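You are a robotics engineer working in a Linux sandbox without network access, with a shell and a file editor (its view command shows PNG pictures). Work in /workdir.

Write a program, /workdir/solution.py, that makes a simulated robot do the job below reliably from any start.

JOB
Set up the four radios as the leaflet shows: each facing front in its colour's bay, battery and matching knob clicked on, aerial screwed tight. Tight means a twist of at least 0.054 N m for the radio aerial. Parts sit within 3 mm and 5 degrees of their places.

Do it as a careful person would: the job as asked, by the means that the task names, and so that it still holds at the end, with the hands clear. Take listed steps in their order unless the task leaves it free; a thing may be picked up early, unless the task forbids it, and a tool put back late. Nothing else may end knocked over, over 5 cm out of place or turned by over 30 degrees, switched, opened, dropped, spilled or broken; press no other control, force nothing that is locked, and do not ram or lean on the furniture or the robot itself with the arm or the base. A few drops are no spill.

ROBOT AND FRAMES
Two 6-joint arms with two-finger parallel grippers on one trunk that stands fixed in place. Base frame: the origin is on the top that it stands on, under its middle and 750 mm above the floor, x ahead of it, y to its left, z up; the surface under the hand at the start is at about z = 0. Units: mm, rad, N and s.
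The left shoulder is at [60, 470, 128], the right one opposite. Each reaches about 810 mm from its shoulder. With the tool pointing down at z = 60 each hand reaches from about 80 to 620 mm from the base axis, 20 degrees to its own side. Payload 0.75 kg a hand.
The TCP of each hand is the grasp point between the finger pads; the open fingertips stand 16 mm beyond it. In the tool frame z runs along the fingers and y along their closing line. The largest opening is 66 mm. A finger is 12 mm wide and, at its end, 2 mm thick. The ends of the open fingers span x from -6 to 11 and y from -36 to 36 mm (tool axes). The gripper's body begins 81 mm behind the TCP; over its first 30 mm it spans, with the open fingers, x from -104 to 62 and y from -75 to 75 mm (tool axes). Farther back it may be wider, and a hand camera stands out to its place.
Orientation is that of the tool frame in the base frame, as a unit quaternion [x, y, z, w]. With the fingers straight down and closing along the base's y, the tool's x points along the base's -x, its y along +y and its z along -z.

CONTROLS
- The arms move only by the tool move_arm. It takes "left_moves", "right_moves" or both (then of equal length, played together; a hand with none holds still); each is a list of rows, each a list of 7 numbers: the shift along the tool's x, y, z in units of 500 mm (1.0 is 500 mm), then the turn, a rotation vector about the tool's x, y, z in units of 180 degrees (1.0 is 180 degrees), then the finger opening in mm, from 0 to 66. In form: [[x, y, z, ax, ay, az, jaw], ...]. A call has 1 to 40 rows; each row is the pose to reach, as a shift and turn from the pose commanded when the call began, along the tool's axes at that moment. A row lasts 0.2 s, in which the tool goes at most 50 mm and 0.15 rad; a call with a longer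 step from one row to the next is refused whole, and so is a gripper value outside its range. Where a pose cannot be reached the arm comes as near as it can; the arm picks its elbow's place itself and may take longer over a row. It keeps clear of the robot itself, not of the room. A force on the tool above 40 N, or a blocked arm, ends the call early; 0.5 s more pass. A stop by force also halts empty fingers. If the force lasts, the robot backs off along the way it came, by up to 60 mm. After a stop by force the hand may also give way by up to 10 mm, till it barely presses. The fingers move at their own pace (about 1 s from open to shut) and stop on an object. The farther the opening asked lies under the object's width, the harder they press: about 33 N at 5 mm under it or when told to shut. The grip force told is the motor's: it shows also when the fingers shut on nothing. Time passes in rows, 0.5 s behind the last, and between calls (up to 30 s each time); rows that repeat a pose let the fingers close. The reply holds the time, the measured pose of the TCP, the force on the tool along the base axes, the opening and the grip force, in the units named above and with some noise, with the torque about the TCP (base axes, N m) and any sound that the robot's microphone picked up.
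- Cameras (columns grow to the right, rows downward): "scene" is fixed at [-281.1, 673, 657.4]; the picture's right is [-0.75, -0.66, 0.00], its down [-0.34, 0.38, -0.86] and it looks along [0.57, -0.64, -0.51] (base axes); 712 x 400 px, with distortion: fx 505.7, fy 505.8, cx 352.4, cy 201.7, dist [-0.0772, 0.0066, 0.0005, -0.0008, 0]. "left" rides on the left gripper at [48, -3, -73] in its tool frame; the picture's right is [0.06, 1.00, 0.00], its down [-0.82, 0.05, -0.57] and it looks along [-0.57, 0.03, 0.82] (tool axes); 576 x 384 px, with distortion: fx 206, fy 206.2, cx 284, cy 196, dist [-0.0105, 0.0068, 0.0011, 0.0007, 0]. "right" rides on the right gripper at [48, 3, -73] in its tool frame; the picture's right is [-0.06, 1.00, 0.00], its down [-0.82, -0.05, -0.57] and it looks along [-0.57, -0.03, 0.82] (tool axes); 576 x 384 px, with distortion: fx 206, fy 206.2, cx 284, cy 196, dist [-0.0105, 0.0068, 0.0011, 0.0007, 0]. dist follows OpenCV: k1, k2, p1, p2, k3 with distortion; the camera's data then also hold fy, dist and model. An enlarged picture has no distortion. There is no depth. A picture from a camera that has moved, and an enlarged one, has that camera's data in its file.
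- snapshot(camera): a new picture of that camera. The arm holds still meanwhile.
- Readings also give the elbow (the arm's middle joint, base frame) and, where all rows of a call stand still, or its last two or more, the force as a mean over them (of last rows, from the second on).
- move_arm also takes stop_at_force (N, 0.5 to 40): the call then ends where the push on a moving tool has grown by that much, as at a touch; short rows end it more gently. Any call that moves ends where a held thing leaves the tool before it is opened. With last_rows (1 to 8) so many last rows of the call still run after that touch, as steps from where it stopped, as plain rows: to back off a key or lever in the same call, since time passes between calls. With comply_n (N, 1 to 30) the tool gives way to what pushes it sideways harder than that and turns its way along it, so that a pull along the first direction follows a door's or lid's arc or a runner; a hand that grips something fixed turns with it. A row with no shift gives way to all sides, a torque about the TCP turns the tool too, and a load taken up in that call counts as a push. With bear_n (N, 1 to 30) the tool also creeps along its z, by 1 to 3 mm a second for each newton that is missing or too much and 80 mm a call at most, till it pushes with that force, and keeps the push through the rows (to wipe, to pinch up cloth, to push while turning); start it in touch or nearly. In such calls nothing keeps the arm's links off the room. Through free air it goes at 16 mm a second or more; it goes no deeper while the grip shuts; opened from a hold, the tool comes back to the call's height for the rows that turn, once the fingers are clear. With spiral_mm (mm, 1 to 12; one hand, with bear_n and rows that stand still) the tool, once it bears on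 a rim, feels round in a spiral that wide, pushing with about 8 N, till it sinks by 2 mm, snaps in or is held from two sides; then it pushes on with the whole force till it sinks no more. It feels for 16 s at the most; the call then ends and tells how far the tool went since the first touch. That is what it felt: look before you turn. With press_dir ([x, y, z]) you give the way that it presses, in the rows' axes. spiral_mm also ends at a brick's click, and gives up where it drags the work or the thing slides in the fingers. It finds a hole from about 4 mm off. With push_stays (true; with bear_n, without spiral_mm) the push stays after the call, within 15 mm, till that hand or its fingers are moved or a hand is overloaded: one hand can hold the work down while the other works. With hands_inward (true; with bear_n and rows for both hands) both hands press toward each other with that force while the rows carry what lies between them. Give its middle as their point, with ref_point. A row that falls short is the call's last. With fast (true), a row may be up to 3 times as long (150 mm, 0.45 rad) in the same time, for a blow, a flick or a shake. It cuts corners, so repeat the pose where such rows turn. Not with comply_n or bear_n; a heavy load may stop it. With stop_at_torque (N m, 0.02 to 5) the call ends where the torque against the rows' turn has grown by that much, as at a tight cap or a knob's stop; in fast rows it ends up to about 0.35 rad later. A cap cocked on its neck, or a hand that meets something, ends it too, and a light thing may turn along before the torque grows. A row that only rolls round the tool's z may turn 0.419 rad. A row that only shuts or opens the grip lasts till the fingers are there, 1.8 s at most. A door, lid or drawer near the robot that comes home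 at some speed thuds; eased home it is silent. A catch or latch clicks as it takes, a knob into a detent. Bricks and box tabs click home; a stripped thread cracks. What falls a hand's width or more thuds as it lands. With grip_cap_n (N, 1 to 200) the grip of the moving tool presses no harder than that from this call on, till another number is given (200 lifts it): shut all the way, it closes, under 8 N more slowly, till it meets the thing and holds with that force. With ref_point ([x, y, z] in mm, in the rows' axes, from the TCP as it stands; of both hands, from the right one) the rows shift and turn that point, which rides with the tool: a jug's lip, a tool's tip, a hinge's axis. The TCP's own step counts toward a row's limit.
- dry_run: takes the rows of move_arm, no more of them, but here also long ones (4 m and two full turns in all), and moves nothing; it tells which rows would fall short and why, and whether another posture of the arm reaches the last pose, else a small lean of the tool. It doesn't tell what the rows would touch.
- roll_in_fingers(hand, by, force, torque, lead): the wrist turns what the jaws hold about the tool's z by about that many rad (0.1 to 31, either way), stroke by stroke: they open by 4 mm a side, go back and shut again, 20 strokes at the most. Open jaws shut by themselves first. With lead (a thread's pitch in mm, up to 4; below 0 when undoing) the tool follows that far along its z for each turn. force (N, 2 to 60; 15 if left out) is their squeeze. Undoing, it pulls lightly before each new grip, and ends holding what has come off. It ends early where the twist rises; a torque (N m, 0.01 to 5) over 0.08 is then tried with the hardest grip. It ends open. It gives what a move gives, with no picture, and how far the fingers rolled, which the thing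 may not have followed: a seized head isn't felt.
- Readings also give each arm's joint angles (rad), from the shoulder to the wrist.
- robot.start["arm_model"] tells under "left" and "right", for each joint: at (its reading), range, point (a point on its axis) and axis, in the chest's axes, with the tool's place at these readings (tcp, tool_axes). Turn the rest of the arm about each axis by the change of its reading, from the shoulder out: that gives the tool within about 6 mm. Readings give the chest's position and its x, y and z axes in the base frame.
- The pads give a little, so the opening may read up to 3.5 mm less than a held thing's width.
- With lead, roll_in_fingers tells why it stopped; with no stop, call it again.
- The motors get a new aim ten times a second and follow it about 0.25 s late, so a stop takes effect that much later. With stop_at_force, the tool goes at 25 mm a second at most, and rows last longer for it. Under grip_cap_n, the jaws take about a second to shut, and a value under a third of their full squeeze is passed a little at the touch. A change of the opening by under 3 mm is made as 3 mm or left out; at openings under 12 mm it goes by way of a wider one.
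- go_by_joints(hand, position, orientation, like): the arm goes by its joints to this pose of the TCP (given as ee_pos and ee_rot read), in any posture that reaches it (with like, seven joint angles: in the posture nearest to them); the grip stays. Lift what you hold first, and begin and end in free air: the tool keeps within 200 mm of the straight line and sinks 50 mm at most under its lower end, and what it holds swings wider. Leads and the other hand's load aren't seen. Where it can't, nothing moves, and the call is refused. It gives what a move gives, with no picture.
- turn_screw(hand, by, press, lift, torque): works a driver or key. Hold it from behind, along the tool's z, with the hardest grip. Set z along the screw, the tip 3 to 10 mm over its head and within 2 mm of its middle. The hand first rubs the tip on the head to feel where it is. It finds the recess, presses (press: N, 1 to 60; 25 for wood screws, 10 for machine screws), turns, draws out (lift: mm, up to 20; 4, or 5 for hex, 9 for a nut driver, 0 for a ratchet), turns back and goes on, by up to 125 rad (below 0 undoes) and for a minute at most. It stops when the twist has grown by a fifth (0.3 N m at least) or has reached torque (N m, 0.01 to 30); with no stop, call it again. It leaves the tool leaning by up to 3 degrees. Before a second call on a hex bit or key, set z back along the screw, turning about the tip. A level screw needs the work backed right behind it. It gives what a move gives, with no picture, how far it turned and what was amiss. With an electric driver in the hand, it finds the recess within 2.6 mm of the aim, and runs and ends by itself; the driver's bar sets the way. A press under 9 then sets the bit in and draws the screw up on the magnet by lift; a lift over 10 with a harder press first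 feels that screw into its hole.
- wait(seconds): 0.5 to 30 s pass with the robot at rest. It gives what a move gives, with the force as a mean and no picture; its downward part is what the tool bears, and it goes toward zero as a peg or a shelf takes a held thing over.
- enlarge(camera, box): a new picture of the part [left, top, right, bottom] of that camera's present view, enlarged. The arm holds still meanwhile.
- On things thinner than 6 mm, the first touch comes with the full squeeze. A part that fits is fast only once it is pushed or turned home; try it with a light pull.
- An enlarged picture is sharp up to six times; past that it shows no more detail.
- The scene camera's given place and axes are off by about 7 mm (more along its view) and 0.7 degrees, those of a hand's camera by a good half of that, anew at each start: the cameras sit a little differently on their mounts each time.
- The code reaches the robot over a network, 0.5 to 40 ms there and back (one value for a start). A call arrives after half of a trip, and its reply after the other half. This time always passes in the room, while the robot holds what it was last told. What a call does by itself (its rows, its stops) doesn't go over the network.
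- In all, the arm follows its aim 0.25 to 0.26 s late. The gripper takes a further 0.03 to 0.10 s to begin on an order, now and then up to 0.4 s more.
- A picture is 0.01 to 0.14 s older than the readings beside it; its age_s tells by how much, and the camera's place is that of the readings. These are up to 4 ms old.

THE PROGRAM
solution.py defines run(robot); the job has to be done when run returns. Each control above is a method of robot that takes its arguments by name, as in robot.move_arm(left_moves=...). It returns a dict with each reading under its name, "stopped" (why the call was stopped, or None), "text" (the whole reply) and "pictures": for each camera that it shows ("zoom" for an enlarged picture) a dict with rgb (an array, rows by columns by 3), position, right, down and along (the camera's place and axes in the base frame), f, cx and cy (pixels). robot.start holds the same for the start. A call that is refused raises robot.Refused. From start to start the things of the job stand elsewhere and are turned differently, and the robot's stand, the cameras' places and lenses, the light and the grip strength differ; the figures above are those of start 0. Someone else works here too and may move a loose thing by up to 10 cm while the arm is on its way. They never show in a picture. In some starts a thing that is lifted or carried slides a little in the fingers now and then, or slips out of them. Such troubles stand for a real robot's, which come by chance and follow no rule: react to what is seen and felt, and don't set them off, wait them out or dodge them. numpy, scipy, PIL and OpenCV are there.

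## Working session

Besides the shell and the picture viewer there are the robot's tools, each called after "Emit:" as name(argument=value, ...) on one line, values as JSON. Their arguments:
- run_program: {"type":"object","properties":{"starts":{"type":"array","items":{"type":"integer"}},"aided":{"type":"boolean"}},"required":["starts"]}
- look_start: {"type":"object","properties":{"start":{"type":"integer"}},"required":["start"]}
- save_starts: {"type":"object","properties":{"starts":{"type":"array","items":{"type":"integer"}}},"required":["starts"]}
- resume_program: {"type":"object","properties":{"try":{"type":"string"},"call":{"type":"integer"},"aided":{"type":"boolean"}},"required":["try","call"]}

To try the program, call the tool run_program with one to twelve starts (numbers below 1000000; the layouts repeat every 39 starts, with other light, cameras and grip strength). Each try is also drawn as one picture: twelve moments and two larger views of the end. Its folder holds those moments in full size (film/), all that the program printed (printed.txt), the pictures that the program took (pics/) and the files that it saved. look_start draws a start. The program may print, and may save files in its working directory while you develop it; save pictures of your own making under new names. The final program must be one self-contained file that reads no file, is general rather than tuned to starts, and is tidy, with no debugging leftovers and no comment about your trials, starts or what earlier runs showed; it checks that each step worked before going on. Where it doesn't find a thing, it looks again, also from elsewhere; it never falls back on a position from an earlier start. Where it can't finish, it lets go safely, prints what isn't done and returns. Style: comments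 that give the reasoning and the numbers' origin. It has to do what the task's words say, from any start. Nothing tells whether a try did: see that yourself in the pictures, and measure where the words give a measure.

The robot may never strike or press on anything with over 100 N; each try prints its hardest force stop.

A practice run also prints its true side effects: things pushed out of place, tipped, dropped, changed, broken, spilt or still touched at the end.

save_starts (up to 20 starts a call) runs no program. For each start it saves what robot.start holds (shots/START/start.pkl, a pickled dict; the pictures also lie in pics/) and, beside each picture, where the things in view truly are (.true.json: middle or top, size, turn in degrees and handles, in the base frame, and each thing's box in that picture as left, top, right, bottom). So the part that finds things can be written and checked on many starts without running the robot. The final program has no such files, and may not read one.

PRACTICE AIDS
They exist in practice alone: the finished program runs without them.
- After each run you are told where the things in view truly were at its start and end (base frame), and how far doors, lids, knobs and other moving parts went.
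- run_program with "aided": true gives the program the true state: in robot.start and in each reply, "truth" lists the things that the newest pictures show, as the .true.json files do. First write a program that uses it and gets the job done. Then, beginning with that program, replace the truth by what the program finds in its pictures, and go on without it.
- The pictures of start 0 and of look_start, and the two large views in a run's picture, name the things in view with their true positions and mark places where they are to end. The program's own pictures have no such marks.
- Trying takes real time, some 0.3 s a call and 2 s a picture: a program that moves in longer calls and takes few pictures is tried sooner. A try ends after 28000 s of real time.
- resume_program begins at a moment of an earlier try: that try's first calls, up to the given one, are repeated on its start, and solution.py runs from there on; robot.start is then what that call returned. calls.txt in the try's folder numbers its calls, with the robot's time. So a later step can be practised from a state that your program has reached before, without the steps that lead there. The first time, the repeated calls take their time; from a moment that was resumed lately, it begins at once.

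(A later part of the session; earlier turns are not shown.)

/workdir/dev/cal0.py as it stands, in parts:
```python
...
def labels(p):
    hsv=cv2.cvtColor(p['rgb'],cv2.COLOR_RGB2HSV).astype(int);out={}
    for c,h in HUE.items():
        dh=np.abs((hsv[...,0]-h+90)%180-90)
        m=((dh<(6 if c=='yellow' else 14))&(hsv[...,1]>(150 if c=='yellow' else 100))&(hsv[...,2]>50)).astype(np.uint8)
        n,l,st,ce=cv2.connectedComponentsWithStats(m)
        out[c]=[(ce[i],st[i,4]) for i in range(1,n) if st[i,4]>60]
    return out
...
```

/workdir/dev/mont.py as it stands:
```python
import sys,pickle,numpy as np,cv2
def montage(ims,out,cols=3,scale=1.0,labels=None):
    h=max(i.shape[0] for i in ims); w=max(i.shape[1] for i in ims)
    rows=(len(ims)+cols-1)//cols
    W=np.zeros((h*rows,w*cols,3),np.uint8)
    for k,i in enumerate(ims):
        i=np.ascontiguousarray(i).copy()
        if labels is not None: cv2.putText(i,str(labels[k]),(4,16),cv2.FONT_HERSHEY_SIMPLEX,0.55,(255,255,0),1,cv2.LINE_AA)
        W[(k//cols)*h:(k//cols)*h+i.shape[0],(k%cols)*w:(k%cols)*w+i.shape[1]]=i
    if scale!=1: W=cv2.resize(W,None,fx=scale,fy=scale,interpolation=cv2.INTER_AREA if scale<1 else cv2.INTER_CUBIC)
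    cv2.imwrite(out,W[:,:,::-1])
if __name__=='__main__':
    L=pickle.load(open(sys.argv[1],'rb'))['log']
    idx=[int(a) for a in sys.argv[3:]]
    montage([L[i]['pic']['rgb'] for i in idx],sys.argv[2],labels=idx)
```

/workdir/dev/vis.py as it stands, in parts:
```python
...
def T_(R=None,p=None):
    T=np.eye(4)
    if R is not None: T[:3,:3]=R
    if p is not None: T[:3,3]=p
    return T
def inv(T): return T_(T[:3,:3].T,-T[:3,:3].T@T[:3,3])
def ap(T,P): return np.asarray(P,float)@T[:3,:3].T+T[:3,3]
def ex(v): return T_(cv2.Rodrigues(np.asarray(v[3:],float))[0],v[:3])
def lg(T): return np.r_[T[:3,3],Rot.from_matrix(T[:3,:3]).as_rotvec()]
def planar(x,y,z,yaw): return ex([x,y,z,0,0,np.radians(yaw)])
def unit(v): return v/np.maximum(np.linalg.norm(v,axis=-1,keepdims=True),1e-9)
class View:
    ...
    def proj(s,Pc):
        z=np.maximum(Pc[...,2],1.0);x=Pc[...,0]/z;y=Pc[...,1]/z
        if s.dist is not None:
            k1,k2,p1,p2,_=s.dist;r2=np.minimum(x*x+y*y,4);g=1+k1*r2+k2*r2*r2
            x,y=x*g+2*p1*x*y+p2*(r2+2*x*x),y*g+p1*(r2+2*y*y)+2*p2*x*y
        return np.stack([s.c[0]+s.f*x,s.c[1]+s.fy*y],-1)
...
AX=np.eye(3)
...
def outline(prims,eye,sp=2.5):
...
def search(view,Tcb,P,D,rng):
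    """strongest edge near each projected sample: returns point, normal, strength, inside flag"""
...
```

Emit:
run_program(starts=[0,7,16], aided=true)

```text
start 0: the program ran to its end; ended at 139 s after 141 calls; force stops 0; side effects: none; picture: runs/005_start0/film.png
truly, at the start (base frame, mm): radio charger middle [258.0, -42.0, 17.0], turned -96.0 degrees; red crew radio middle [368.0, -425.0, 63.0], turned -90.0 degrees; yellow crew radio middle [364.0, 319.0, 63.0], turned -90.0 degrees; green crew radio middle [383.0, -301.0, 63.0], turned -149.0 degrees; blue crew radio middle [376.0, 210.0, 63.0], turned -2.0 degrees; radio battery middle [298.0, -425.0, 55.0], turned -90.0 degrees; red channel knob middle [220.0, 292.0, 18.0], turned -90.0 degrees; radio aerial middle [224.0, -396.0, 40.0], turned -90.0 degrees; yellow channel knob middle [220.0, 172.0, 18.0], turned -90.0 degrees; radio battery middle [298.0, -305.0, 55.0], turned -90.0 degrees; green channel knob middle [222.0, -428.0, 18.0], turned -59.0 degrees; radio aerial middle [224.0, -276.0, 40.0], turned -90.0 degrees; radio battery middle [294.0, 199.0, 55.0], turned -90.0 degrees; blue channel knob middle [224.0, -332.0, 18.0], turned -90.0 degrees; radio aerial middle [220.0, 228.0, 40.0], turned -90.0 degrees; crew radio parts board middle [296.0, -365.0, 12.0], turned -90.0 degrees
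truly, at the end (base frame, mm): radio charger middle [258.0, -42.0, 17.0], turned -96.0 degrees; red crew radio middle [368.0, -425.0, 63.0], turned -90.0 degrees; yellow crew radio middle [364.0, 319.0, 63.0], turned -90.0 degrees; green crew radio middle [383.0, -301.0, 63.0], turned -149.0 degrees; blue crew radio middle [376.0, 210.0, 63.0], turned -2.0 degrees; radio battery middle [298.0, -425.0, 55.0], turned -90.0 degrees; red channel knob middle [220.0, 292.0, 18.0], turned -90.0 degrees; radio aerial middle [224.0, -396.0, 40.0], turned -90.0 degrees; radio battery middle [294.0, 319.0, 55.0], turned -90.0 degrees; yellow channel knob middle [220.0, 172.0, 18.0], turned -90.0 degrees; radio aerial middle [220.0, 348.0, 40.0], turned -90.0 degrees; radio battery middle [298.0, -305.0, 55.0], turned -90.0 degrees; green channel knob middle [222.0, -428.0, 18.0], turned -59.0 degrees; radio aerial middle [224.0, -276.0, 40.0], turned -90.0 degrees; radio battery middle [294.0, 199.0, 55.0], turned -90.0 degrees; blue channel knob middle [224.0, -332.0, 18.0], turned -90.0 degrees
.5 ] F [1.8, -4.1, 1.4] None w 66.0
left go [178.6 -14.8 163. ] err [ 0.9  3.7 -4.7] [ 1.14 -0.67 -0.13] F [-0.6, 4.8, -0.7] None w 66.0
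left go [323.6  48.8 167.7] err [-1.7  1.8 -1. ] [ 0.72 -0.5  -0.43] F [-3.0, 4.2, -2.8] None w 66.0
left go [308.3 124.5 229.6] err [  1.3  -3.3 -11.6] [ 1.54  0.19 -0.17] F [4.4, -3.9, 1.6] None w 66.0
left go [178.9 144.3 271.3] err [ 1.  -1.8 -5.8] [ 1.35 -0.02  0.14] F [0.9, -3.1, 1.6] None w 66.0
left go [222.3  12.  223.5] err [ 1.4  2.1 -3.9] [ 0.76 -0.77  0.09] F [-2.1, 4.1, -2.1] None w 66.0
left go [306.3  93.4 260.9] err [ 1.8 -4.1 -9.7] [ 1.59  0.11 -0.61] F [3.1, -2.7, 2.1] None w 66.0
left go [204.9  28.8 210.7] err [ 2.7 -1.  -1.2] [ 0.82 -0.7  -0.18] F [0.4, -1.5, 2.1] None w 66.0
left go [266.7 101.9 277.4] err [-2.1  1.4 -3.3] [ 0.56 -0.37  0.23] F [-2.9, 2.1, -3.4] None w 66.0
left go [263.7  37.7 193.5] err [-0.   2.5 -3.9] [ 1.26 -0.11  0.46] F [-2.6, 4.4, -0.8] None w 66.0
left go [258.  68. 230.] err [  0.8  -5.9 -14.2] [1.83 0.23 0.23] F [1.7, -4.0, 1.0] None w 66.0
left go [258.  68. 200.] err [  0.5  -3.7 -14.1] [2.18 0.34 0.23] F [1.7, -5.0, 2.1] None w 66.0
left go [258.  68. 170.] err [  0.5  -3.3 -11. ] [1.72 0.23 0.23] F [1.8, -3.8, 0.8] None w 66.0
left go [258.  68. 200.] err [ -0.5  -2.1 -18.3] [2.52 0.46 0.23] F [0.1, 0.8, -1.7] None w 66.0
left go [288.  68. 200.] err [-2.9  0.2 -4.5] [ 0.8  -0.34  0.23] F [-2.9, 4.3, -1.7] None w 66.0
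left go [258.  68. 200.] err [  2.7  -2.4 -14.9] [2.06 0.23 0.11] F [2.1, -4.5, 1.1] None w 66.0
left go [228.  68. 200.] err [  2.9  -2.6 -13.1] [2.06 0.   0.  ] F [2.6, -4.4, 1.2] None w 66.0
left go [258.  68. 200.] err [-0.5 -0.4 -2.7] [ 0.69 -0.57  0.11] F [-2.2, 2.9, -2.3] None w 66.0
left go [258.  98. 200.] err [  1.1  -4.2 -12. ] [1.95 0.11 0.11] F [2.4, -4.3, 0.8] None w 66.0
left go [258.  68. 200.] err [ 0.6  0.5 -2.1] [ 0.8  -0.57  0.11] F [-2.6, 4.7, -2.2] None w 66.0
left go [258.  38. 200.] err [ 1.3  0.4 -3.3] [ 0.8  -0.46  0.  ] F [-2.4, 4.3, -2.2] None w 66.0
left go [258.  68. 200.] err [  0.   -4.7 -13.5] [2.06 0.11 0.11] F [2.1, -4.2, 0.9] None w 66.0
left go [258.  68. 200.] err [  0.1  -4.5 -13.3] [2.06 0.11 0.11] F [1.8, -3.0, 0.7] None w 66.0
left go [258.  68. 200.] err [  0.6  -4.1 -13.1] [ 2.06 -0.11  0.11] F [0.1, -4.0, 1.1] None w 30.1
left go [258.  68. 200.] err [  0.5  -4.  -12.8] [1.95 0.23 0.23] F [1.7, -2.7, 0.2] None w 0.0
left go [300. 430. 260.] err [ 3.7 -1.3 -5. ] [0.34 0.34 0.  ] F [1.2, -1.2, -0.3] None w 66.0

start 7: the program ran to its end; ended at 138 s after 141 calls; force stops 0; side effects: none; picture: runs/005_start7/film.png
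truly, at the start (base frame, mm): radio charger middle [258.0, 0.0, 17.0], turned 97.0 degrees; red crew radio middle [367.0, -372.0, 63.0], turned -90.0 degrees; yellow crew radio middle [367.0, 372.0, 63.0], turned -90.0 degrees; green crew radio middle [367.0, -252.0, 63.0], turned -90.0 degrees; blue crew radio middle [367.0, 252.0, 63.0], turned -90.0 degrees; radio battery middle [297.0, -372.0, 55.0], turned -90.0 degrees; red channel knob middle [223.0, 344.0, 18.0], turned -90.0 degrees; radio aerial middle [223.0, -344.0, 40.0], turned -90.0 degrees; radio battery middle [297.0, 372.0, 55.0], turned -90.0 degrees; yellow channel knob middle [223.0, 224.0, 18.0], turned -90.0 degrees; radio aerial middle [223.0, 400.0, 40.0], turned -90.0 degrees; radio battery middle [297.0, -252.0, 55.0], turned -90.0 degrees; green channel knob middle [223.0, -400.0, 18.0], turned -90.0 degrees; radio aerial middle [223.0, -224.0, 40.0], turned -90.0 degrees; radio battery middle [297.0, 252.0, 55.0], turned -90.0 degrees; blue channel knob middle [223.0, -280.0, 18.0], turned -90.0 degrees
truly, at the end (base frame, mm): radio charger middle [258.0, 0.0, 17.0], turned 97.0 degrees; red crew radio middle [367.0, -372.0, 63.0], turned -90.0 degrees; yellow crew radio middle [367.0, 372.0, 63.0], turned -90.0 degrees; green crew radio middle [367.0, -252.0, 63.0], turned -90.0 degrees; blue crew radio middle [367.0, 252.0, 63.0], turned -90.0 degrees; radio battery middle [297.0, -372.0, 55.0], turned -90.0 degrees; red channel knob middle [223.0, 344.0, 18.0], turned -90.0 degrees; radio aerial middle [223.0, -344.0, 40.0], turned -90.0 degrees; radio battery middle [297.0, 372.0, 55.0], turned -90.0 degrees; yellow channel knob middle [223.0, 224.0, 18.0], turned -90.0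 degrees; radio aerial middle [223.0, 400.0, 40.0], turned -90.0 degrees; radio battery middle [297.0, -252.0, 55.0], turned -90.0 degrees; green channel knob middle [223.0, -400.0, 18.0], turned -90.0 degrees; radio aerial middle [223.0, -224.0, 40.0], turned -90.0 degrees; radio battery middle [297.0, 252.0, 55.0], turned -90.0 degrees; blue channel knob middle [223.0, -280.0, 18.0], turned -90.0 degrees
] err [  0.    1.6 -12.6] [ 1.89  0.17 -0.06] F [0.0, 0.3, -1.8] None w 66.0
left go [197.5  74.2 213.1] err [-0.7 -1.4 -5.4] [ 0.94 -0.15 -0.55] F [-0.2, -4.0, 1.6] None w 66.0
left go [318.4  37.4 167.8] err [-1.  -0.4  3.8] [-0.54 -0.4  -0.54] F [-3.1, 4.4, -1.8] None w 66.0
left go [243.5  85.4 212.9] err [ 0.8 -2.3 -7.5] [ 1.03  0.23 -0.11] F [1.7, -4.7, 1.9] None w 66.0
left go [292.7  -5.6 199.6] err [-2.8  3.8  2.6] [-0.03 -0.21 -0.32] F [-1.8, 3.7, -1.0] None w 66.0
left go [230.7  21.2 158.6] err [0.2 0.4 5. ] [-0.76 -0.56 -0.11] F [-2.0, 4.9, -1.7] None w 66.0
left go [267.5  95.  246.8] err [ 0.8 -1.9 -5.3] [ 0.74  0.2  -0.21] F [3.1, -3.8, 1.2] None w 66.0
left go [166.6  18.6 271.1] err [-1.2  2.5  5.7] [-0.16 -0.49 -0.16] F [-1.6, 5.7, -3.8] None w 66.0
left go [191.   35.9 211.4] err [-1.8 -3.1 -7.2] [ 1.43 -0.15  0.18] F [1.4, -4.8, 0.7] None w 66.0
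left go [279.7  44.  211. ] err [-1.1  1.9  3.2] [-0.36 -0.35  0.08] F [-2.8, 6.0, -2.6] None w 66.0
left go [258. 110. 230.] err [ 1.1 -2.1 -5.7] [1.15 0.   0.  ] F [1.9, -4.3, 1.5] None w 66.0
left go [258. 110. 200.] err [ 0.6 -1.4 -5. ] [0.8 0.  0. ] F [2.0, -4.2, 1.6] None w 66.0
left go [258. 110. 170.] err [ 1.  -1.5  0.9] [ 0.23 -0.34  0.  ] F [2.1, -2.5, 1.8] None w 66.0
left go [258. 110. 200.] err [ 0.4 -0.4 -8.1] [1.03 0.   0.  ] F [-0.7, 0.1, -2.3] None w 66.0
left go [288. 110. 200.] err [-1.9  1.1  3.6] [-0.34 -0.69  0.11] F [-2.0, 3.4, -2.0] None w 66.0
left go [258. 110. 200.] err [ 2.5 -0.6 -4.9] [0.92 0.11 0.  ] F [2.5, -3.3, 0.6] None w 66.0
left go [228. 110. 200.] err [ 2.2 -2.4 -4.2] [0.8 0.  0. ] F [2.0, -3.6, 1.2] None w 66.0
left go [258. 110. 200.] err [-3.   0.6  3.9] [-0.34 -0.57  0.11] F [-2.5, 3.5, -1.8] None w 66.0
left go [258. 140. 200.] err [-1.4 -4.  -4. ] [0.69 0.   0.  ] F [2.0, -2.8, 1.7] None w 66.0
left go [258. 110. 200.] err [-2.8  2.   3.4] [-0.46 -0.57  0.11] F [-1.2, 2.9, -1.8] None w 66.0
left go [258.  80. 200.] err [-1.1  2.7  3.6] [-0.34 -0.57  0.11] F [-1.6, 4.3, -2.3] None w 66.0
left go [258. 110. 200.] err [-1.8 -2.8 -5.5] [0.92 0.11 0.11] F [2.2, -3.9, 1.1] None w 66.0
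left go [258. 110. 200.] err [-1.8 -2.6 -5.5] [0.92 0.11 0.11] F [2.0, -4.1, 2.0] None w 66.0
left go [258. 110. 200.] err [-1.7 -2.1 -5.2] [0.92 0.11 0.11] F [1.2, -3.0, -1.0] None w 29.9
left go [258. 110. 200.] err [-1.6 -1.9 -5. ] [0.92 0.11 0.11] F [1.4, -1.8, 0.7] None w 0.0
left go [300. 430. 260.] err [ 0.3 -0.6 -4.7] [-0.8   0.46 -0.23] F [1.1, 0.0, 0.0] None w 65.5

start 16: the program ran to its end; ended at 134 s after 141 calls; force stops 0; side effects: none; picture: runs/005_start16/film.png
truly, at the start (base frame, mm): radio charger middle [293.0, -9.0, 17.0], turned -93.0 degrees; red crew radio middle [367.0, -372.0, 63.0], turned -90.0 degrees; yellow crew radio middle [367.0, 372.0, 63.0], turned -90.0 degrees; green crew radio middle [367.0, -252.0, 63.0], turned -90.0 degrees; blue crew radio middle [367.0, 252.0, 63.0], turned -90.0 degrees; radio battery middle [297.0, -372.0, 55.0], turned -90.0 degrees; red channel knob middle [223.0, 344.0, 18.0], turned -90.0 degrees; radio aerial middle [223.0, -344.0, 40.0], turned -90.0 degrees; radio battery middle [297.0, 372.0, 55.0], turned -90.0 degrees; yellow channel knob middle [223.0, 224.0, 18.0], turned -90.0 degrees; radio aerial middle [223.0, 400.0, 40.0], turned -90.0 degrees; radio battery middle [297.0, -252.0, 55.0], turned -90.0 degrees; green channel knob middle [223.0, -400.0, 18.0], turned -90.0 degrees; radio aerial middle [223.0, -224.0, 40.0], turned -90.0 degrees; radio battery middle [297.0, 252.0, 55.0], turned -90.0 degrees; blue channel knob middle [223.0, -280.0, 18.0], turned -90.0 degrees
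truly, at the end (base frame, mm): radio charger middle [293.0, -9.0, 17.0], turned -93.0 degrees; red crew radio middle [367.0, -372.0, 63.0], turned -90.0 degrees; yellow crew radio middle [367.0, 372.0, 63.0], turned -90.0 degrees; green crew radio middle [367.0, -252.0, 63.0], turned -90.0 degrees; blue crew radio middle [367.0, 252.0, 63.0], turned -90.0 degrees; radio battery middle [297.0, -372.0, 55.0], turned -90.0 degrees; red channel knob middle [223.0, 344.0, 18.0], turned -90.0 degrees; radio aerial middle [223.0, -344.0, 40.0], turned -90.0 degrees; radio battery middle [297.0, 372.0, 55.0], turned -90.0 degrees; yellow channel knob middle [223.0, 224.0, 18.0], turned -90.0 degrees; radio aerial middle [223.0, 400.0, 40.0], turned -90.0 degrees; radio battery middle [297.0, -252.0, 55.0], turned -90.0 degrees; green channel knob middle [223.0, -400.0, 18.0], turned -90.0 degrees; radio aerial middle [223.0, -224.0, 40.0], turned -90.0 degrees; radio battery middle [297.0, 252.0, 55.0], turned -90.0 degrees; blue channel knob middle [223.0, -280.0, 18.0], turned -90.0 degrees
] err [0.2 1.8 2.3] [-0.22 -0.61 -0.06] F [-0.7, 3.1, 0.1] None w 66.0
left go [179.8  24.5 267.8] err [  0.2  -2.7 -14.1] [ 1.84 -0.02 -0.4 ] F [0.2, -2.7, 0.3] None w 66.0
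left go [317.9  63.7 220.1] err [ 0.3 -2.1 -9.6] [ 1.2   0.68 -0.33] F [1.6, -3.2, 1.4] None w 66.0
left go [295.2   3.5 197.8] err [1.8 2.5 3.6] [-0.11 -0.46  0.  ] F [-2.6, 5.6, -3.4] None w 66.0
left go [271.   38.5 216.3] err [  3.2  -1.3 -11.7] [ 1.55  0.42 -0.09] F [3.0, -5.8, 2.1] None w 66.0
left go [178.9 144.3 271.3] err [ 1.5 -0.  -2.1] [ 0.68 -0.07 -0.04] F [1.5, -2.2, 1.5] None w 66.0
left go [306.3  93.4 260.9] err [-2.7  2.9  4.1] [ 0.01 -0.53 -0.13] F [-2.9, 1.9, -1.7] None w 66.0
left go [187.5  69.2 222.9] err [ 0.1 -1.  -6.4] [ 0.79 -0.19  0.25] F [0.5, -3.4, 1.3] None w 66.0
left go [278.2  70.3 178.8] err [-1.4  1.   3.3] [-0.44 -0.43  0.03] F [-1.6, 3.4, -1.3] None w 66.0
left go [268.6 180.9 250.5] err [ 2.3 -2.6 -5. ] [0.36 0.26 0.32] F [1.8, -3.2, 1.6] None w 66.0
left go [293. 101. 230.] err [-0.3  2.4  3.2] [-0.69 -0.46  0.23] F [-2.0, 3.4, -2.3] None w 66.0
left go [293. 101. 200.] err [0.5 1.2 5.9] [-0.69 -0.46  0.34] F [0.4, -0.7, 1.4] None w 66.0
left go [293. 101. 170.] err [1.  0.5 7.5] [-0.92 -0.46  0.23] F [0.8, -0.3, 2.2] None w 66.0
left go [293. 101. 200.] err [ 0.1  1.6 -0.5] [-0.34 -0.11  0.23] F [-1.9, 1.9, -2.4] None w 66.0
left go [323. 101. 200.] err [-1.5  1.1  3.4] [-0.46 -0.34  0.  ] F [-2.4, 3.4, -0.6] None w 66.0
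left go [293. 101. 200.] err [ 1.2 -1.8 -9.5] [1.15 0.69 0.11] F [2.7, -3.7, 1.7] None w 66.0
left go [263. 101. 200.] err [ 1.6 -1.7 -8.3] [1.15 0.46 0.11] F [2.5, -4.7, 0.6] None w 66.0
left go [293. 101. 200.] err [-2.5  1.3  3.3] [-0.34 -0.46  0.11] F [-2.5, 3.8, -3.0] None w 66.0
left go [293. 131. 200.] err [-0.2 -2.2 -7.4] [1.03 0.57 0.11] F [2.6, -3.5, 2.4] None w 66.0
left go [293. 101. 200.] err [-0.3  2.3  4.6] [-0.46 -0.46  0.11] F [-1.6, 3.3, -1.5] None w 66.0
left go [293.  71. 200.] err [0.5 3.2 4.6] [-0.34 -0.23  0.11] F [-2.8, 3.7, -2.3] None w 66.0
left go [293. 101. 200.] err [ 0.7 -1.2 -8.4] [1.15 0.57 0.11] F [2.0, -4.0, 0.8] None w 66.0
left go [293. 101. 200.] err [ 0.7 -1.  -8.3] [1.15 0.57 0.11] F [2.7, -4.1, 0.8] None w 66.0
left go [293. 101. 200.] err [ 0.7 -0.8 -8. ] [1.15 0.57 0.11] F [1.9, -2.7, 0.5] None w 29.9
left go [293. 101. 200.] err [ 0.9 -0.7 -7.4] [1.15 0.57 0.11] F [2.4, -3.1, 0.3] None w 0.0
left go [300. 430. 260.] err [ 2.6  0.6 -2.3] [-0.69  0.34 -0.11] F [2.4, 0.0, 1.1] None w 65.6
```

```bash
cd /workdir; ls runs; d=$(ls -d runs/* | tail -1); head -45 $d/printed.txt
```

```text
002_start1
003_start0
004_start0
005_start0
005_start16
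005_start7
left go [300. 430. 260.] err [ 2.4  1.6 -2.5] [-0.69  0.    0.11] F [2.7, -0.3, 1.2] None w 66.0
right go [ 260. -250.  260.] err [ 3.2  1.7 -2.6] [0.   0.23 0.  ] F [2.1, 2.6, 1.9] None w 66.0
right go [ 245.1 -108.6  158.1] err [-2.3 -4.2 -1.2] [-0.23  0.11  0.  ] F [-1.9, -3.0, -0.1] None w 66.0
right go [ 241.7 -123.   247.9] err [ -1.2   2.6 -12.2] [-1.62  0.35 -0.08] F [-0.2, 0.7, -2.3] None w 66.0
right go [ 289.4 -201.5  248.7] err [ 2.6  4.8 -4.2] [-0.48  0.24 -0.09] F [2.2, 3.4, 1.8] None w 66.0
right go [220.6 -44.9 259.4] err [-0.1 -0.6 -1.2] [-0.26 -0.17 -0.23] F [-1.5, -4.0, -3.5] None w 66.0
right go [279.1 -57.4 167.4] err [2.  0.9 3.2] [-0.04 -0.68 -0.02] F [0.3, 1.3, 1.4] None w 66.0
right go [214.8  -6.2 227.9] err [ 2.4 -2.5  0.5] [-0.16 -0.49 -0.65] F [-1.9, -5.7, -3.8] None w 66.0
right go [273.3 -23.8 200.1] err [ 0.5 -0.8  3.4] [ 0.24 -0.73 -0.32] F [0.6, 1.2, 2.7] None w 66.0
right go [210.8 -17.  200.3] err [  0.5   2.  -10.8] [-1.64 -0.02  0.09] F [1.5, 4.1, 0.8] None w 66.0
right go [285.9   1.7 171.6] err [-0.5  0.1  1.5] [-0.17 -0.3  -0.26] F [-3.0, -5.6, -1.6] None w 66.0
right go [255.3   1.7 156.8] err [  1.8   1.4 -14. ] [-1.95  0.29 -0.65] F [2.9, 4.9, 1.5] None w 66.0
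right go [262.9 -35.1 181.7] err [-1.1 -0.3  1.9] [-0.13 -0.64 -0.1 ] F [-4.5, -4.5, -3.0] None w 66.0
right go [ 244.  -114.1  220.3] err [ 1.   3.7 -9. ] [-1.15  0.46  0.  ] F [2.1, 3.3, 1.6] None w 66.0
right go [204.7 -28.8 213.1] err [-0.6 -1.8  0.3] [-0.26 -0.39 -0.13] F [-0.4, -5.1, -0.6] None w 66.0
right go [269.6 -25.  207.5] err [-0.4 -0.3  1.3] [-0.29 -0.76  0.35] F [-3.5, -5.4, -2.5] None w 66.0
right go [185.5  -9.1 201.2] err [  1.6   2.3 -12. ] [-1.84 -0.02  0.27] F [1.6, 4.9, 1.6] None w 66.0
right go [250.2 -98.5 269.3] err [-3.3 -0.   1.1] [-0.1  -0.52  0.62] F [-1.8, -4.7, -3.2] None w 66.0
right go [225.5 -54.2 152.6] err [ 0.5  1.4 -9.8] [-1.43  0.08  0.06] F [1.4, 3.8, 0.6] None w 66.0
right go [245.8 -81.7 264.7] err [  1.8   1.5 -12.1] [-1.75  0.45  0.22] F [-0.3, -0.9, -1.6] None w 66.0
right go [165.7 -83.7 192.5] err [ 1.4  3.1 -7.1] [-1.19 -0.18  0.14] F [1.8, 3.6, 1.0] None w 66.0
right go [282.  -94.2 213. ] err [-1.3  1.5 -8.8] [-1.31  0.45 -0.15] F [0.1, 0.1, -1.0] None w 66.0
right go [306.9 -18.7 205.1] err [ 0.7 -0.8  1.6] [-0.15 -0.06 -0.18] F [-2.5, -6.2, -2.9] None w 66.0
right go [273.6 -72.2 228.9] err [  3.5   2.6 -11.5] [-1.6   0.57 -0.23] F [2.9, 5.6, 1.7] None w 66.0
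right go [ 258. -110.  230.] err [ 0.7  3.6 -8.7] [-1.38  0.46  0.  ] F [2.4, 3.9, 0.3] None w 66.0
right go [ 258. -110.  200.] err [ 1.4  2.4 -6.1] [-1.26  0.34  0.  ] F [1.7, 3.8, 1.8] None w 66.0
right go [ 258. -110.  170.] err [ 1.   1.1 -2.3] [-0.8   0.23  0.  ] F [1.4, 3.4, 1.7] None w 66.0
right go [ 258. -110.  200.] err [  0.1  -0.4 -11.5] [-1.83  0.69  0.  ] F [0.2, 0.1, -2.9] None w 66.0
right go [ 288. -110.  200.] err [-1.3 -2.3  2.1] [-0.11 -0.23  0.  ] F [-3.1, -2.4, -1.5] None w 66.0
right go [ 258. -110.  200.] err [ 2.9  1.5 -7.1] [-1.26  0.46  0.11] F [2.5, 4.7, 1.7] None w 66.0
right go [ 228. -110.  200.] err [ 3.2  1.8 -6.4] [-1.26  0.34  0.11] F [1.9, 3.9, 1.3] None w 66.0
right go [ 258. -110.  200.] err [-1.5 -1.3  0.7] [-0.11 -0.23  0.  ] F [-1.4, -3.0, -2.2] None w 66.0
right go [258. -80. 200.] err [ 1.9 -2.6 -0.8] [-0.11 -0.23  0.11] F [-2.1, -3.7, -2.1] None w 66.0
right go [ 258. -110.  200.] err [ 2.3  3.4 -8.8] [-1.26  0.46  0.  ] F [2.9, 3.3, 1.5] None w 66.0
right go [ 258. -140.  200.] err [ 1.   4.  -7.9] [-1.15  0.46  0.  ] F [2.4, 3.4, 0.9] None w 66.0
right go [ 258. -110.  200.] err [ 1.9 -1.7 -0.3] [-0.11 -0.23  0.11] F [-2.3, -3.3, -2.1] None w 66.0
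right go [ 258. -110.  200.] err [ 1.9 -1.4  0. ] [-0.11 -0.23  0.11] F [-1.7, -2.3, -1.8] None w 66.0
right go [ 258. -110.  200.] err [ 1.5 -0.6 -0.1] [ 0.   -0.34  0.11] F [-0.1, -1.0, 0.4] None w 29.9
right go [ 258. -110.  200.] err [ 1.2 -0.2 -0.1] [ 0.   -0.34  0.11] F [-0.3, -1.2, -0.6] None w 0.0
right go [ 300. -430.  260.] err [ 0.4 -1.2 -4.8] [ 0.34  1.03 -0.23] F [0.7, 0.2, -0.9] None w 66.0
left go [260. 250. 260.] err [-2.3  5.9  1.2] [-0.34 -0.11  0.11] F [-1.3, 2.2, -2.1] None w 66.0
left go [298.   64.1 232.6] err [-0.4  3.3  2.8] [-0.47 -0.52 -0.05] F [-3.1, 4.0, -2.3] None w 66.0
left go [173.1 127.  220.5] err [ 0.8 -2.5 -4.9] [ 0.71 -0.4  -0.14] F [1.0, -4.2, 0.8] None w 66.0
left go [300.6  41.3 227.9] err [-1.8  1.2  2.3] [-0.33 -0.55  0.28] F [-3.3, 4.5, -2.4] None w 66.0
left go [239.5   7.4 216.7] err [ 0.2 -0.6 -2. ] [ 0.49 -0.1   0.39] F [2.3, -3.0, 1.2] None w 66.0
```

```bash
cd /workdir; cat > dev/cal2.py <<'EOF'
import sys; sys.path.insert(0,'dev')
from vis import *
import pickle
from mont import montage
from scipy.optimize import least_squares
from cal0 import labels
G=dict(pitch=78,x0=0,lw=52.5,y0=-42,y1=-20,z=34.2)
def charger(g):
    pr=[('box','body',(-160,-50,0),(160,50,34),0.0)]
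    for i in range(4):
        x=(i-1.5)*g['pitch']+g['x0']
        pr.append(('poly',f'lab{i}',[(x-g['lw']/2,g['y0'],g['z']),(x+g['lw']/2,g['y0'],g['z']),(x+g['lw']/2,g['y1'],g['z']),(x-g['lw']/2,g['y1'],g['z'])],AX[2]))
    return pr
def fingermask(uv):
    return (uv[:,1]>138)&((uv[:,0]<228)|(uv[:,0]>355))
def measure(v,Tcb,g,rng):
    eye=inv(Tcb)[:3,3];P,D,O,ok,kind,nm=outline(charger(g),eye,4)
    m,n,st,ins=search(v,Tcb,P,D,rng)
    ok=ok&ins&(st>10)&(kind!=1)&~fingermask(m)&(P[:,2]>33)
    return ok,m,n,eye,nm
def fit(v,Tcb,g=G,rngs=(8,5,3,2,2)):
    for rng in rngs:
        ok,m,n,eye,nm=measure(v,Tcb,g,rng);P=outline(charger(g),eye,4)[0][ok];m=m[ok];n=n[ok]
        f=lambda x:((v.proj(ap(ex(x*[1,1,1,.01,.01,.01])@Tcb,P))-m)*n).sum(1)
        r=least_squares(f,np.zeros(6),loss='cauchy',f_scale=rng/6);Tcb=ex(r.x*[1,1,1,.01,.01,.01])@Tcb
    return Tcb,r.fun
def coarse(v,p,Tcb):
    bl=labels(p);C=np.array([[(i-1.5)*78,-31,34] for i in range(4)]);uv=v.proj(ap(Tcb,C));A=[];B=[]
    for i,c in enumerate(['red','yellow','green','blue']):
        d=[(np.linalg.norm(ce-uv[i]),tuple(ce)) for ce,a in bl[c] if a>150]
        if d and min(d)[0]<35: A.append(C[i]);B.append(min(d)[1])
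    if len(A)<2: return None
    A=np.array(A);B=np.array(B)
    r=least_squares(lambda x:np.r_[(v.proj(ap(ex(x*[1,1,1,.01,.01,.01])@Tcb,A))-B).ravel(),x[:3]/4,x[3:]/4],np.zeros(6),loss='soft_l1')
    return ex(r.x*[1,1,1,.01,.01,.01])@Tcb
if __name__=='__main__':
    out={};alld=[]
    for run in sys.argv[1:]:
        D=pickle.load(open(f'runs/{run}/log.pkl','rb'));L=D['log']
        tr=[t for t in D['start']['truth'] if t['name']=='radio charger'][0];Tc=planar(*tr['centre'][:2],0,tr['yaw']);res=[]
        for i,l in enumerate(L):
            if l['tag']=='fing': continue
            v=View(l['pic']);T=coarse(v,l['pic'],inv(v.read)@Tc)
            if T is None: continue
            T,r=fit(v,T);good=np.mean(np.abs(r)<0.5)
            if good<0.7 or len(r)<150: continue
            res.append((i,T,len(r),good));alld.append((v,T))
        out[run]=(Tc,res);print(run,len(res),np.mean([r[3] for r in res]))
    pickle.dump(out,open('dev/cam_true.pkl','wb'))
    keys=list(G);alld=alld[::4];ms=[measure(v,T,G,2) for v,T in alld]
    def f(x):
        g=dict(zip(keys,np.array(list(G.values()))+x[:len(keys)]*1e-1));R=[]
        for k,((v,T),(ok,m,n,eye,nm)) in enumerate(zip(alld,ms)):
            key=(k,tuple(x[:len(keys)]))
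            if key not in cache: cache[key]=outline(charger(g),eye,4)[0][ok]
            R.append(((v.proj(ap(ex(x[len(keys)+6*k:][:6]*[1,1,1,.01,.01,.01])@T,cache[key]))-m[ok])*n[ok]).sum(1))
        return np.concatenate(R)
    cache={}
    r=least_squares(f,np.zeros(len(keys)+6*len(alld)),loss='cauchy',f_scale=.3,max_nfev=6)
    print(dict(zip(keys,(np.array(list(G.values()))+r.x[:len(keys)]*.1).round(2))),np.median(np.abs(r.fun)))
EOF
time python3 dev/cal2.py 005_start0 005_start7 005_start16
```

```text
005_start0 50 0.9677768883002931
005_start7 45 0.9360548305856429
005_start16 50 0.9604998619722059
{'pitch': np.float64(77.92), 'x0': np.float64(-0.15), 'lw': np.float64(52.21), 'y0': np.float64(-42.06), 'y1': np.float64(-19.83), 'z': np.float64(35.38)} 0.08952707813542483
real	0m17.778s
user	0m18.913s
sys	0m0.792s
```

```bash
cd /workdir; cat > dev/kin.py <<'EOF'
import sys; sys.path.insert(0,'dev')
from vis import *
J=[0,1,3,4,5,6]
class Kin:
    def __init__(s,start,h):
        m=start['arm_model'][h];s.at=np.array(m['at'])[J];s.pt=np.array(m['point'])[J]+start['chest position'];s.ax=unit(np.array(m['axis'])[J])
        R=np.array(m['tool_axes']);U,_,V=np.linalg.svd(R.T);s.T0=T_(U@V,np.array(m['tcp'])+start['chest position'])
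    def chain(s,q):
        T=np.eye(4);A=[];P=[];Ts=[]
        for a,p,d in zip(s.ax,s.pt,q-s.at):
            A.append(T[:3,:3]@a);P.append(ap(T,p));R=cv2.Rodrigues(a*d)[0];T=T@T_(R,p-R@p);Ts.append(T)
        return T@s.T0,np.array(A),np.array(P),Ts
    def fk(s,q): return s.chain(q)[0]
    def ik(s,T,q):
        q=q.copy()
        for _ in range(30):
            F,A,P,_=s.chain(q);e=np.r_[T[:3,3]-F[:3,3],200*Rot.from_matrix(T[:3,:3]@F[:3,:3].T).as_rotvec()]
            Jm=np.r_[np.cross(A,F[:3,3]-P).T,200*A.T];q+=np.linalg.solve(Jm.T@Jm+np.eye(6),Jm.T@e)
            if np.abs(e).max()<1e-3: break
        return q
EOF
cat > dev/cal3.py <<'EOF'
from kin import *
import pickle
np.set_printoptions(suppress=True,linewidth=200,precision=2)
O=pickle.load(open('dev/cam_true.pkl','rb'))
run='005_start0'
D=pickle.load(open(f'runs/{run}/log.pkl','rb'));L=D['log'];Tc,res=O[run]
K={h:Kin(D['start'],h) for h in ('left','right')}
for i,T,n,g in res:
    l=L[i];k=K[l['h']];q=np.array(l['q'])[J];F=k.fk(q);e=lg(inv(F)@l['M']);v=View(l['pic'])
    Ttrue=Tc@inv(T)@inv(v.read)@l['M'];dr=np.degrees(Rot.from_matrix(Ttrue[:3,:3]@l['M'][:3,:3].T).as_rotvec())
    qc=k.ik(l['C'],q)
    print(i,l['h'][0],l['tag'],'fk',np.linalg.norm(e[:3]).round(1),'dp',(Ttrue[:3,3]-l['M'][:3,3]).round(1),'dr',dr,'dq',np.degrees(k.ik(Ttrue,q)-q).round(1),'lag',np.degrees(q-qc))
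EOF
python3 dev/cal3.py
```

```text
0 r k fk 0.4 dp [1.5 0.6 3.3] dr [ 1.44 -2.22 -0.03] dq [ 0.5 -1.4  1.3 -1.4 -2.1  0.8] lag [ 0.34 -0.39  0.67 -0.56 -0.11  0.39]
1 r k fk 0.3 dp [ 1.9 -0.3  2.9] dr [ 1.36 -2.16 -0.42] dq [ 0.4 -1.4  1.4 -1.3 -2.2  0.6] lag [ 0.44  1.48  0.55 -0.9   0.02  0.35]
2 r k fk 0.5 dp [ 2.5 -0.6  2.4] dr [ 1.25 -2.36 -0.35] dq [ 0.3 -1.4  1.5 -1.1 -2.5  0.6] lag [ 0.43 -0.23  0.28 -0.44 -0.06  0.47]
3 r k fk 1.0 dp [-0.8  4.   5.9] dr [ 1.81 -1.99 -0.02] dq [ 0.9 -0.7  0.5 -1.5 -1.8  1.1] lag [ 0.4  -0.6   0.97 -0.7   0.08  0.61]
4 r k fk 0.6 dp [0.  6.7 2.6] dr [ 1.99 -2.47 -0.1 ] dq [ 0.9 -0.7  0.8 -1.6 -2.7  1. ] lag [ 0.27 -0.22  0.57 -0.7  -0.21  0.21]
5 r k fk 1.0 dp [1.8 8.3 5. ] dr [ 1.59 -1.42 -0.16] dq [ 0.5  0.1 -0.7 -0.5 -1.4  0.7] lag [ 0.56  1.82 -0.36 -1.06  0.1   0.61]
6 r k fk 0.5 dp [-1.   9.6  3. ] dr [ 1.85 -1.66 -0.23] dq [ 0.9  0.3 -1.  -1.1 -1.6  1.1] lag [ 0.04 -0.12  0.35 -0.56 -0.03  0.08]
9 r k fk 0.5 dp [-2.  11.7  2.4] dr [ 1.26 -0.22 -0.17] dq [ 0.7  1.4 -2.9  0.2  0.2  0.9] lag [ 0.35  0.03  0.37 -0.64 -0.22  0.28]
10 r k fk 0.4 dp [-10.8   9.4   0.7] dr [ 2.03 -1.11  0.68] dq [ 2.6  0.3 -0.1 -1.1 -1.1  2.9] lag [ 0.43  1.49 -0.   -0.62  0.23  0.66]
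12 r k fk 0.9 dp [-0.9 10.4  3.4] dr [1.98 0.48 0.03] dq [ 0.1  0.6 -1.3  1.3 -0.9  0. ] lag [-0.07  0.02  0.16 -0.54  0.47 -0.41]
15 r k fk 0.7 dp [-1.8  2.1  5.9] dr [ 1.7  -2.35  0.35] dq [ 1.  -1.6  1.8 -1.9 -2.1  1.3] lag [ 0.05  2.23 -0.5  -0.38  0.21  0.05]
16 r k fk 0.6 dp [-2.1 -0.6  3.4] dr [ 1.2  -2.55 -0.11] dq [ 1.1 -1.8  1.9 -1.7 -2.2  1.2] lag [ 0.44  1.84 -0.26 -0.96 -0.17  0.28]
17 r k fk 0.6 dp [-4.5 -3.7 -0.3] dr [ 1.48 -2.29 -0.32] dq [ 2.  -2.5  2.3 -2.2 -2.3  2.1] lag [ 0.99  0.44  0.   -1.15  0.18  0.85]
18 r k fk 0.3 dp [-9.8  2.3  2.7] dr [ 0.88 -2.24  0.  ] dq [ 1.9 -1.5  2.2 -1.8 -1.8  2.1] lag [ 0.39 -0.25  0.68 -0.51 -0.14  0.16]
19 r k fk 0.3 dp [-6.8  2.2  2.7] dr [ 0.53 -1.93 -0.16] dq [ 1.5 -1.2  1.2 -1.4 -1.3  1.6] lag [ 0.64  1.72 -0.02 -0.94 -0.27  0.58]
20 r k fk 0.2 dp [ 5.  -3.1 -2.6] dr [-0.1  -0.75 -0.85] dq [-0.6 -0.1  0.5 -0.5 -0.8 -0.1] lag [ 0.33  0.69 -0.18 -0.79  0.03  0.33]
21 r k fk 0.4 dp [1.1 1.2 3.3] dr [ 1.39 -2.1  -0.25] dq [ 0.6 -1.2  1.1 -1.4 -2.   0.7] lag [ 0.23 -0.42  0.64 -0.62 -0.04  0.39]
22 r h fk 0.5 dp [2.1 0.2 2.9] dr [ 1.31 -2.46 -0.13] dq [ 0.5 -1.5  1.3 -1.4 -2.3  0.7] lag [ 0.31  1.22 -0.56 -0.61  0.31  0.36]
23 r h fk 0.6 dp [1.3 0.5 2.8] dr [ 1.24 -2.66 -0.12] dq [ 0.7 -1.4  1.3 -1.6 -2.3  1. ] lag [ 0.31  1.1   0.24 -0.61  0.03  0.3 ]
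24 r h fk 0.4 dp [1.3 0.5 2.8] dr [ 1.25 -2.58 -0.11] dq [ 0.6 -1.4  1.3 -1.5 -2.2  1. ] lag [ 0.14  1.73 -0.56 -0.61  0.31 -0.04]
25 r h fk 1.0 dp [1.5 0.2 2.8] dr [ 1.32 -2.52 -0.11] dq [ 0.5 -1.4  1.4 -1.5 -2.2  0.8] lag [ 0.31 -0.39  0.41 -0.61 -0.2   0.3 ]
26 r h fk 0.6 dp [1.6 0.4 3.1] dr [ 1.25 -2.55 -0.12] dq [ 0.5 -1.3  1.2 -1.5 -2.1  1. ] lag [ 0.14  1.62 -0.85 -0.61  0.6   0.07]
27 r h fk 0.4 dp [1.7 0.2 3. ] dr [ 1.29 -2.49 -0.13] dq [ 0.5 -1.4  1.2 -1.4 -2.   0.9] lag [ 0.14 -0.27  0.36 -0.61 -0.2  -0.04]
31 l k fk 0.5 dp [-9.   2.6 11.7] dr [-1.55  2.19  2.15] dq [-0.2 -1.5 -0.2  2.3  1.   2.2] lag [ 0.43  0.23 -0.11 -1.02  0.64  0.71]
32 l k fk 0.4 dp [-8.1  1.5 11.9] dr [-1.43  2.11  2.26] dq [-0.3 -1.3 -0.3  2.6  1.1  2.1] lag [ 0.44  0.1   0.17 -0.85  0.26  0.59]
33 l k fk 0.2 dp [-8.7  1.1  8.3] dr [-1.02  2.25  2.18] dq [-0.  -0.3 -1.6  2.6  1.9  1.9] lag [ 0.2  -0.17  1.23 -0.86 -0.38  0.29]
34 l k fk 0.2 dp [-9.3  5.1 12.7] dr [-1.63  1.28  1.85] dq [-0.1 -3.   2.7  1.9 -0.4  2.3] lag [ 0.5   0.18  0.15 -1.12  0.05  0.51]
35 l k fk 0.5 dp [-8.3  9.   9.7] dr [-1.51  1.75  2.47] dq [-0.1 -2.9  2.6  1.6 -0.4  2.5] lag [ 0.2   2.28 -0.49 -0.8   0.53  0.78]
36 l k fk 0.7 dp [-3.9  6.  10.3] dr [0.46 2.56 3.59] dq [-0.4 -0.6 -1.4  1.9  3.3  2.9] lag [ 0.16  2.11 -0.29 -0.75  0.33  0.49]
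37 l k fk 0.8 dp [-5.4 11.8  8.5] dr [-1.71  2.2   2.19] dq [-1.  -2.9  2.3  2.3 -0.1  1.6] lag [ 0.59  1.76  0.39 -0.86  0.22  0.46]
38 l k fk 0.8 dp [-5.  10.9 10. ] dr [-1.53  1.69  1.66] dq [-0.5 -3.8  4.2  2.1 -1.2  2. ] lag [ 0.09  0.26  0.32 -0.59 -0.1  -0.32]
39 l k fk 0.5 dp [-3.5 12.   7. ] dr [-1.91  1.95  2.19] dq [-1.4 -3.   2.3  2.3 -0.3  0.9] lag [ 0.65  1.27  0.08 -1.03  0.    0.67]
40 l k fk 0.4 dp [ 1.   9.7 10.2] dr [-1.71  2.21  2.39] dq [-1.6 -2.3  1.3  2.5  0.2  0.9] lag [ 0.16  0.16  0.45 -1.04  0.06  0.54]
41 l k fk 0.4 dp [-0.5  7.6  8.8] dr [-1.63  2.03  2.13] dq [-0.9 -1.8  0.3  2.2  0.5  1.2] lag [ 0.12  0.49  0.31 -0.39  0.03  0.39]
42 l k fk 0.3 dp [ 1.1  5.4 10.2] dr [-1.54  1.99  2.57] dq [-1.1 -1.4 -0.3  2.3  1.   0.9] lag [ 0.31  0.23  0.56 -0.46 -0.02  0.57]
44 l k fk 0.8 dp [-4.1 12.2  7.7] dr [-1.61  2.15  2.69] dq [-0.5 -3.2  3.3  1.8 -1.   2.1] lag [ 0.12  0.02  0.64 -0.91  0.25  0.14]
45 l k fk 0.3 dp [-4.1  5.3 13.4] dr [-1.22  2.66  2.4 ] dq [-1.1 -1.5  0.1  2.9  1.7  1.6] lag [ 0.36 -0.31  0.62 -0.9  -0.04 -0.03]
46 l k fk 0.5 dp [-6.5  1.9 15. ] dr [-1.79  1.51  2.09] dq [-0.6 -1.9  0.3  2.6  0.8  1.9] lag [ 0.57  1.59 -0.18 -0.99 -0.26  0.34]
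47 l k fk 0.4 dp [-7.1  1.9 10.9] dr [-1.82  2.19  1.82] dq [-0.6 -1.5  0.1  2.6  0.4  1.7] lag [ 0.48  1.01 -0.27 -0.86  0.29  0.63]
48 l k fk 0.7 dp [-1.7 -1.6 15. ] dr [-1.2   2.53  2.09] dq [-0.8  0.2 -2.7  2.6  2.   2. ] lag [ 0.21 -0.21  0.85 -1.12 -0.26  0.16]
49 l k fk 0.6 dp [ 0.8  1.8 13.6] dr [-2.31  2.73  2.07] dq [-1.6 -0.4 -1.4  3.2  1.5  1.2] lag [ 0.55  1.69 -0.72 -0.91  0.45 -0.04]
50 l k fk 0.9 dp [ 1.4  1.1 14.3] dr [-1.48  2.83  2.39] dq [-1.3 -0.6 -1.6  2.6  1.6  1.5] lag [ 0.12  0.55 -0.72 -0.95  0.67  0.01]
51 l k fk 0.3 dp [-2.6  1.9 15. ] dr [-2.    2.11  1.67] dq [-1.2 -1.  -0.7  3.   0.9  1.6] lag [ 0.44 -0.46  1.1  -0.72 -0.49  0.26]
52 l k fk 0.4 dp [-7.6  1.4 12.2] dr [-1.52  2.01  2.21] dq [-0.3 -1.2 -0.3  2.5  1.1  2.1] lag [ 0.15  0.21  0.39 -0.62  0.44  0.59]
53 l h fk 0.3 dp [-8.   0.6 12. ] dr [-1.43  1.95  2.39] dq [-0.2 -1.2 -0.4  2.4  1.2  2.3] lag [ 0.45  2.33 -0.83 -0.62  0.57  0.55]
54 l h fk 0.3 dp [-8.3  0.4 12. ] dr [-1.43  1.82  2.45] dq [-0.1 -1.3 -0.4  2.3  1.1  2.5] lag [ 0.45  2.21  0.2  -0.62  0.12  0.55]
55 l h fk 0.5 dp [-8.1  0.8 11.8] dr [-1.45  1.93  2.4 ] dq [-0.2 -1.3 -0.3  2.5  1.   2.2] lag [ 0.11  2.21 -0.43 -0.73  0.29  0.26]
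56 l h fk 0.4 dp [-8.   1.2 12. ] dr [-1.46  2.07  2.33] dq [-0.3 -1.3 -0.3  2.5  1.1  2.1] lag [ 0.45  0.32 -0.03 -0.85  0.12  0.55]
57 l h fk 0.8 dp [-8.5  1.5 11.5] dr [-1.55  1.98  2.31] dq [-0.1 -1.3 -0.1  2.4  1.   2.3] lag [ 0.22  0.21 -0.03 -0.85  0.17  0.26]
58 l h fk 0.3 dp [-8.3  0.9 11.8] dr [-1.45  1.96  2.39] dq [-0.2 -1.3 -0.3  2.5  1.   2.2] lag [ 0.62  2.33 -0.95 -0.85  0.57  0.78]
```

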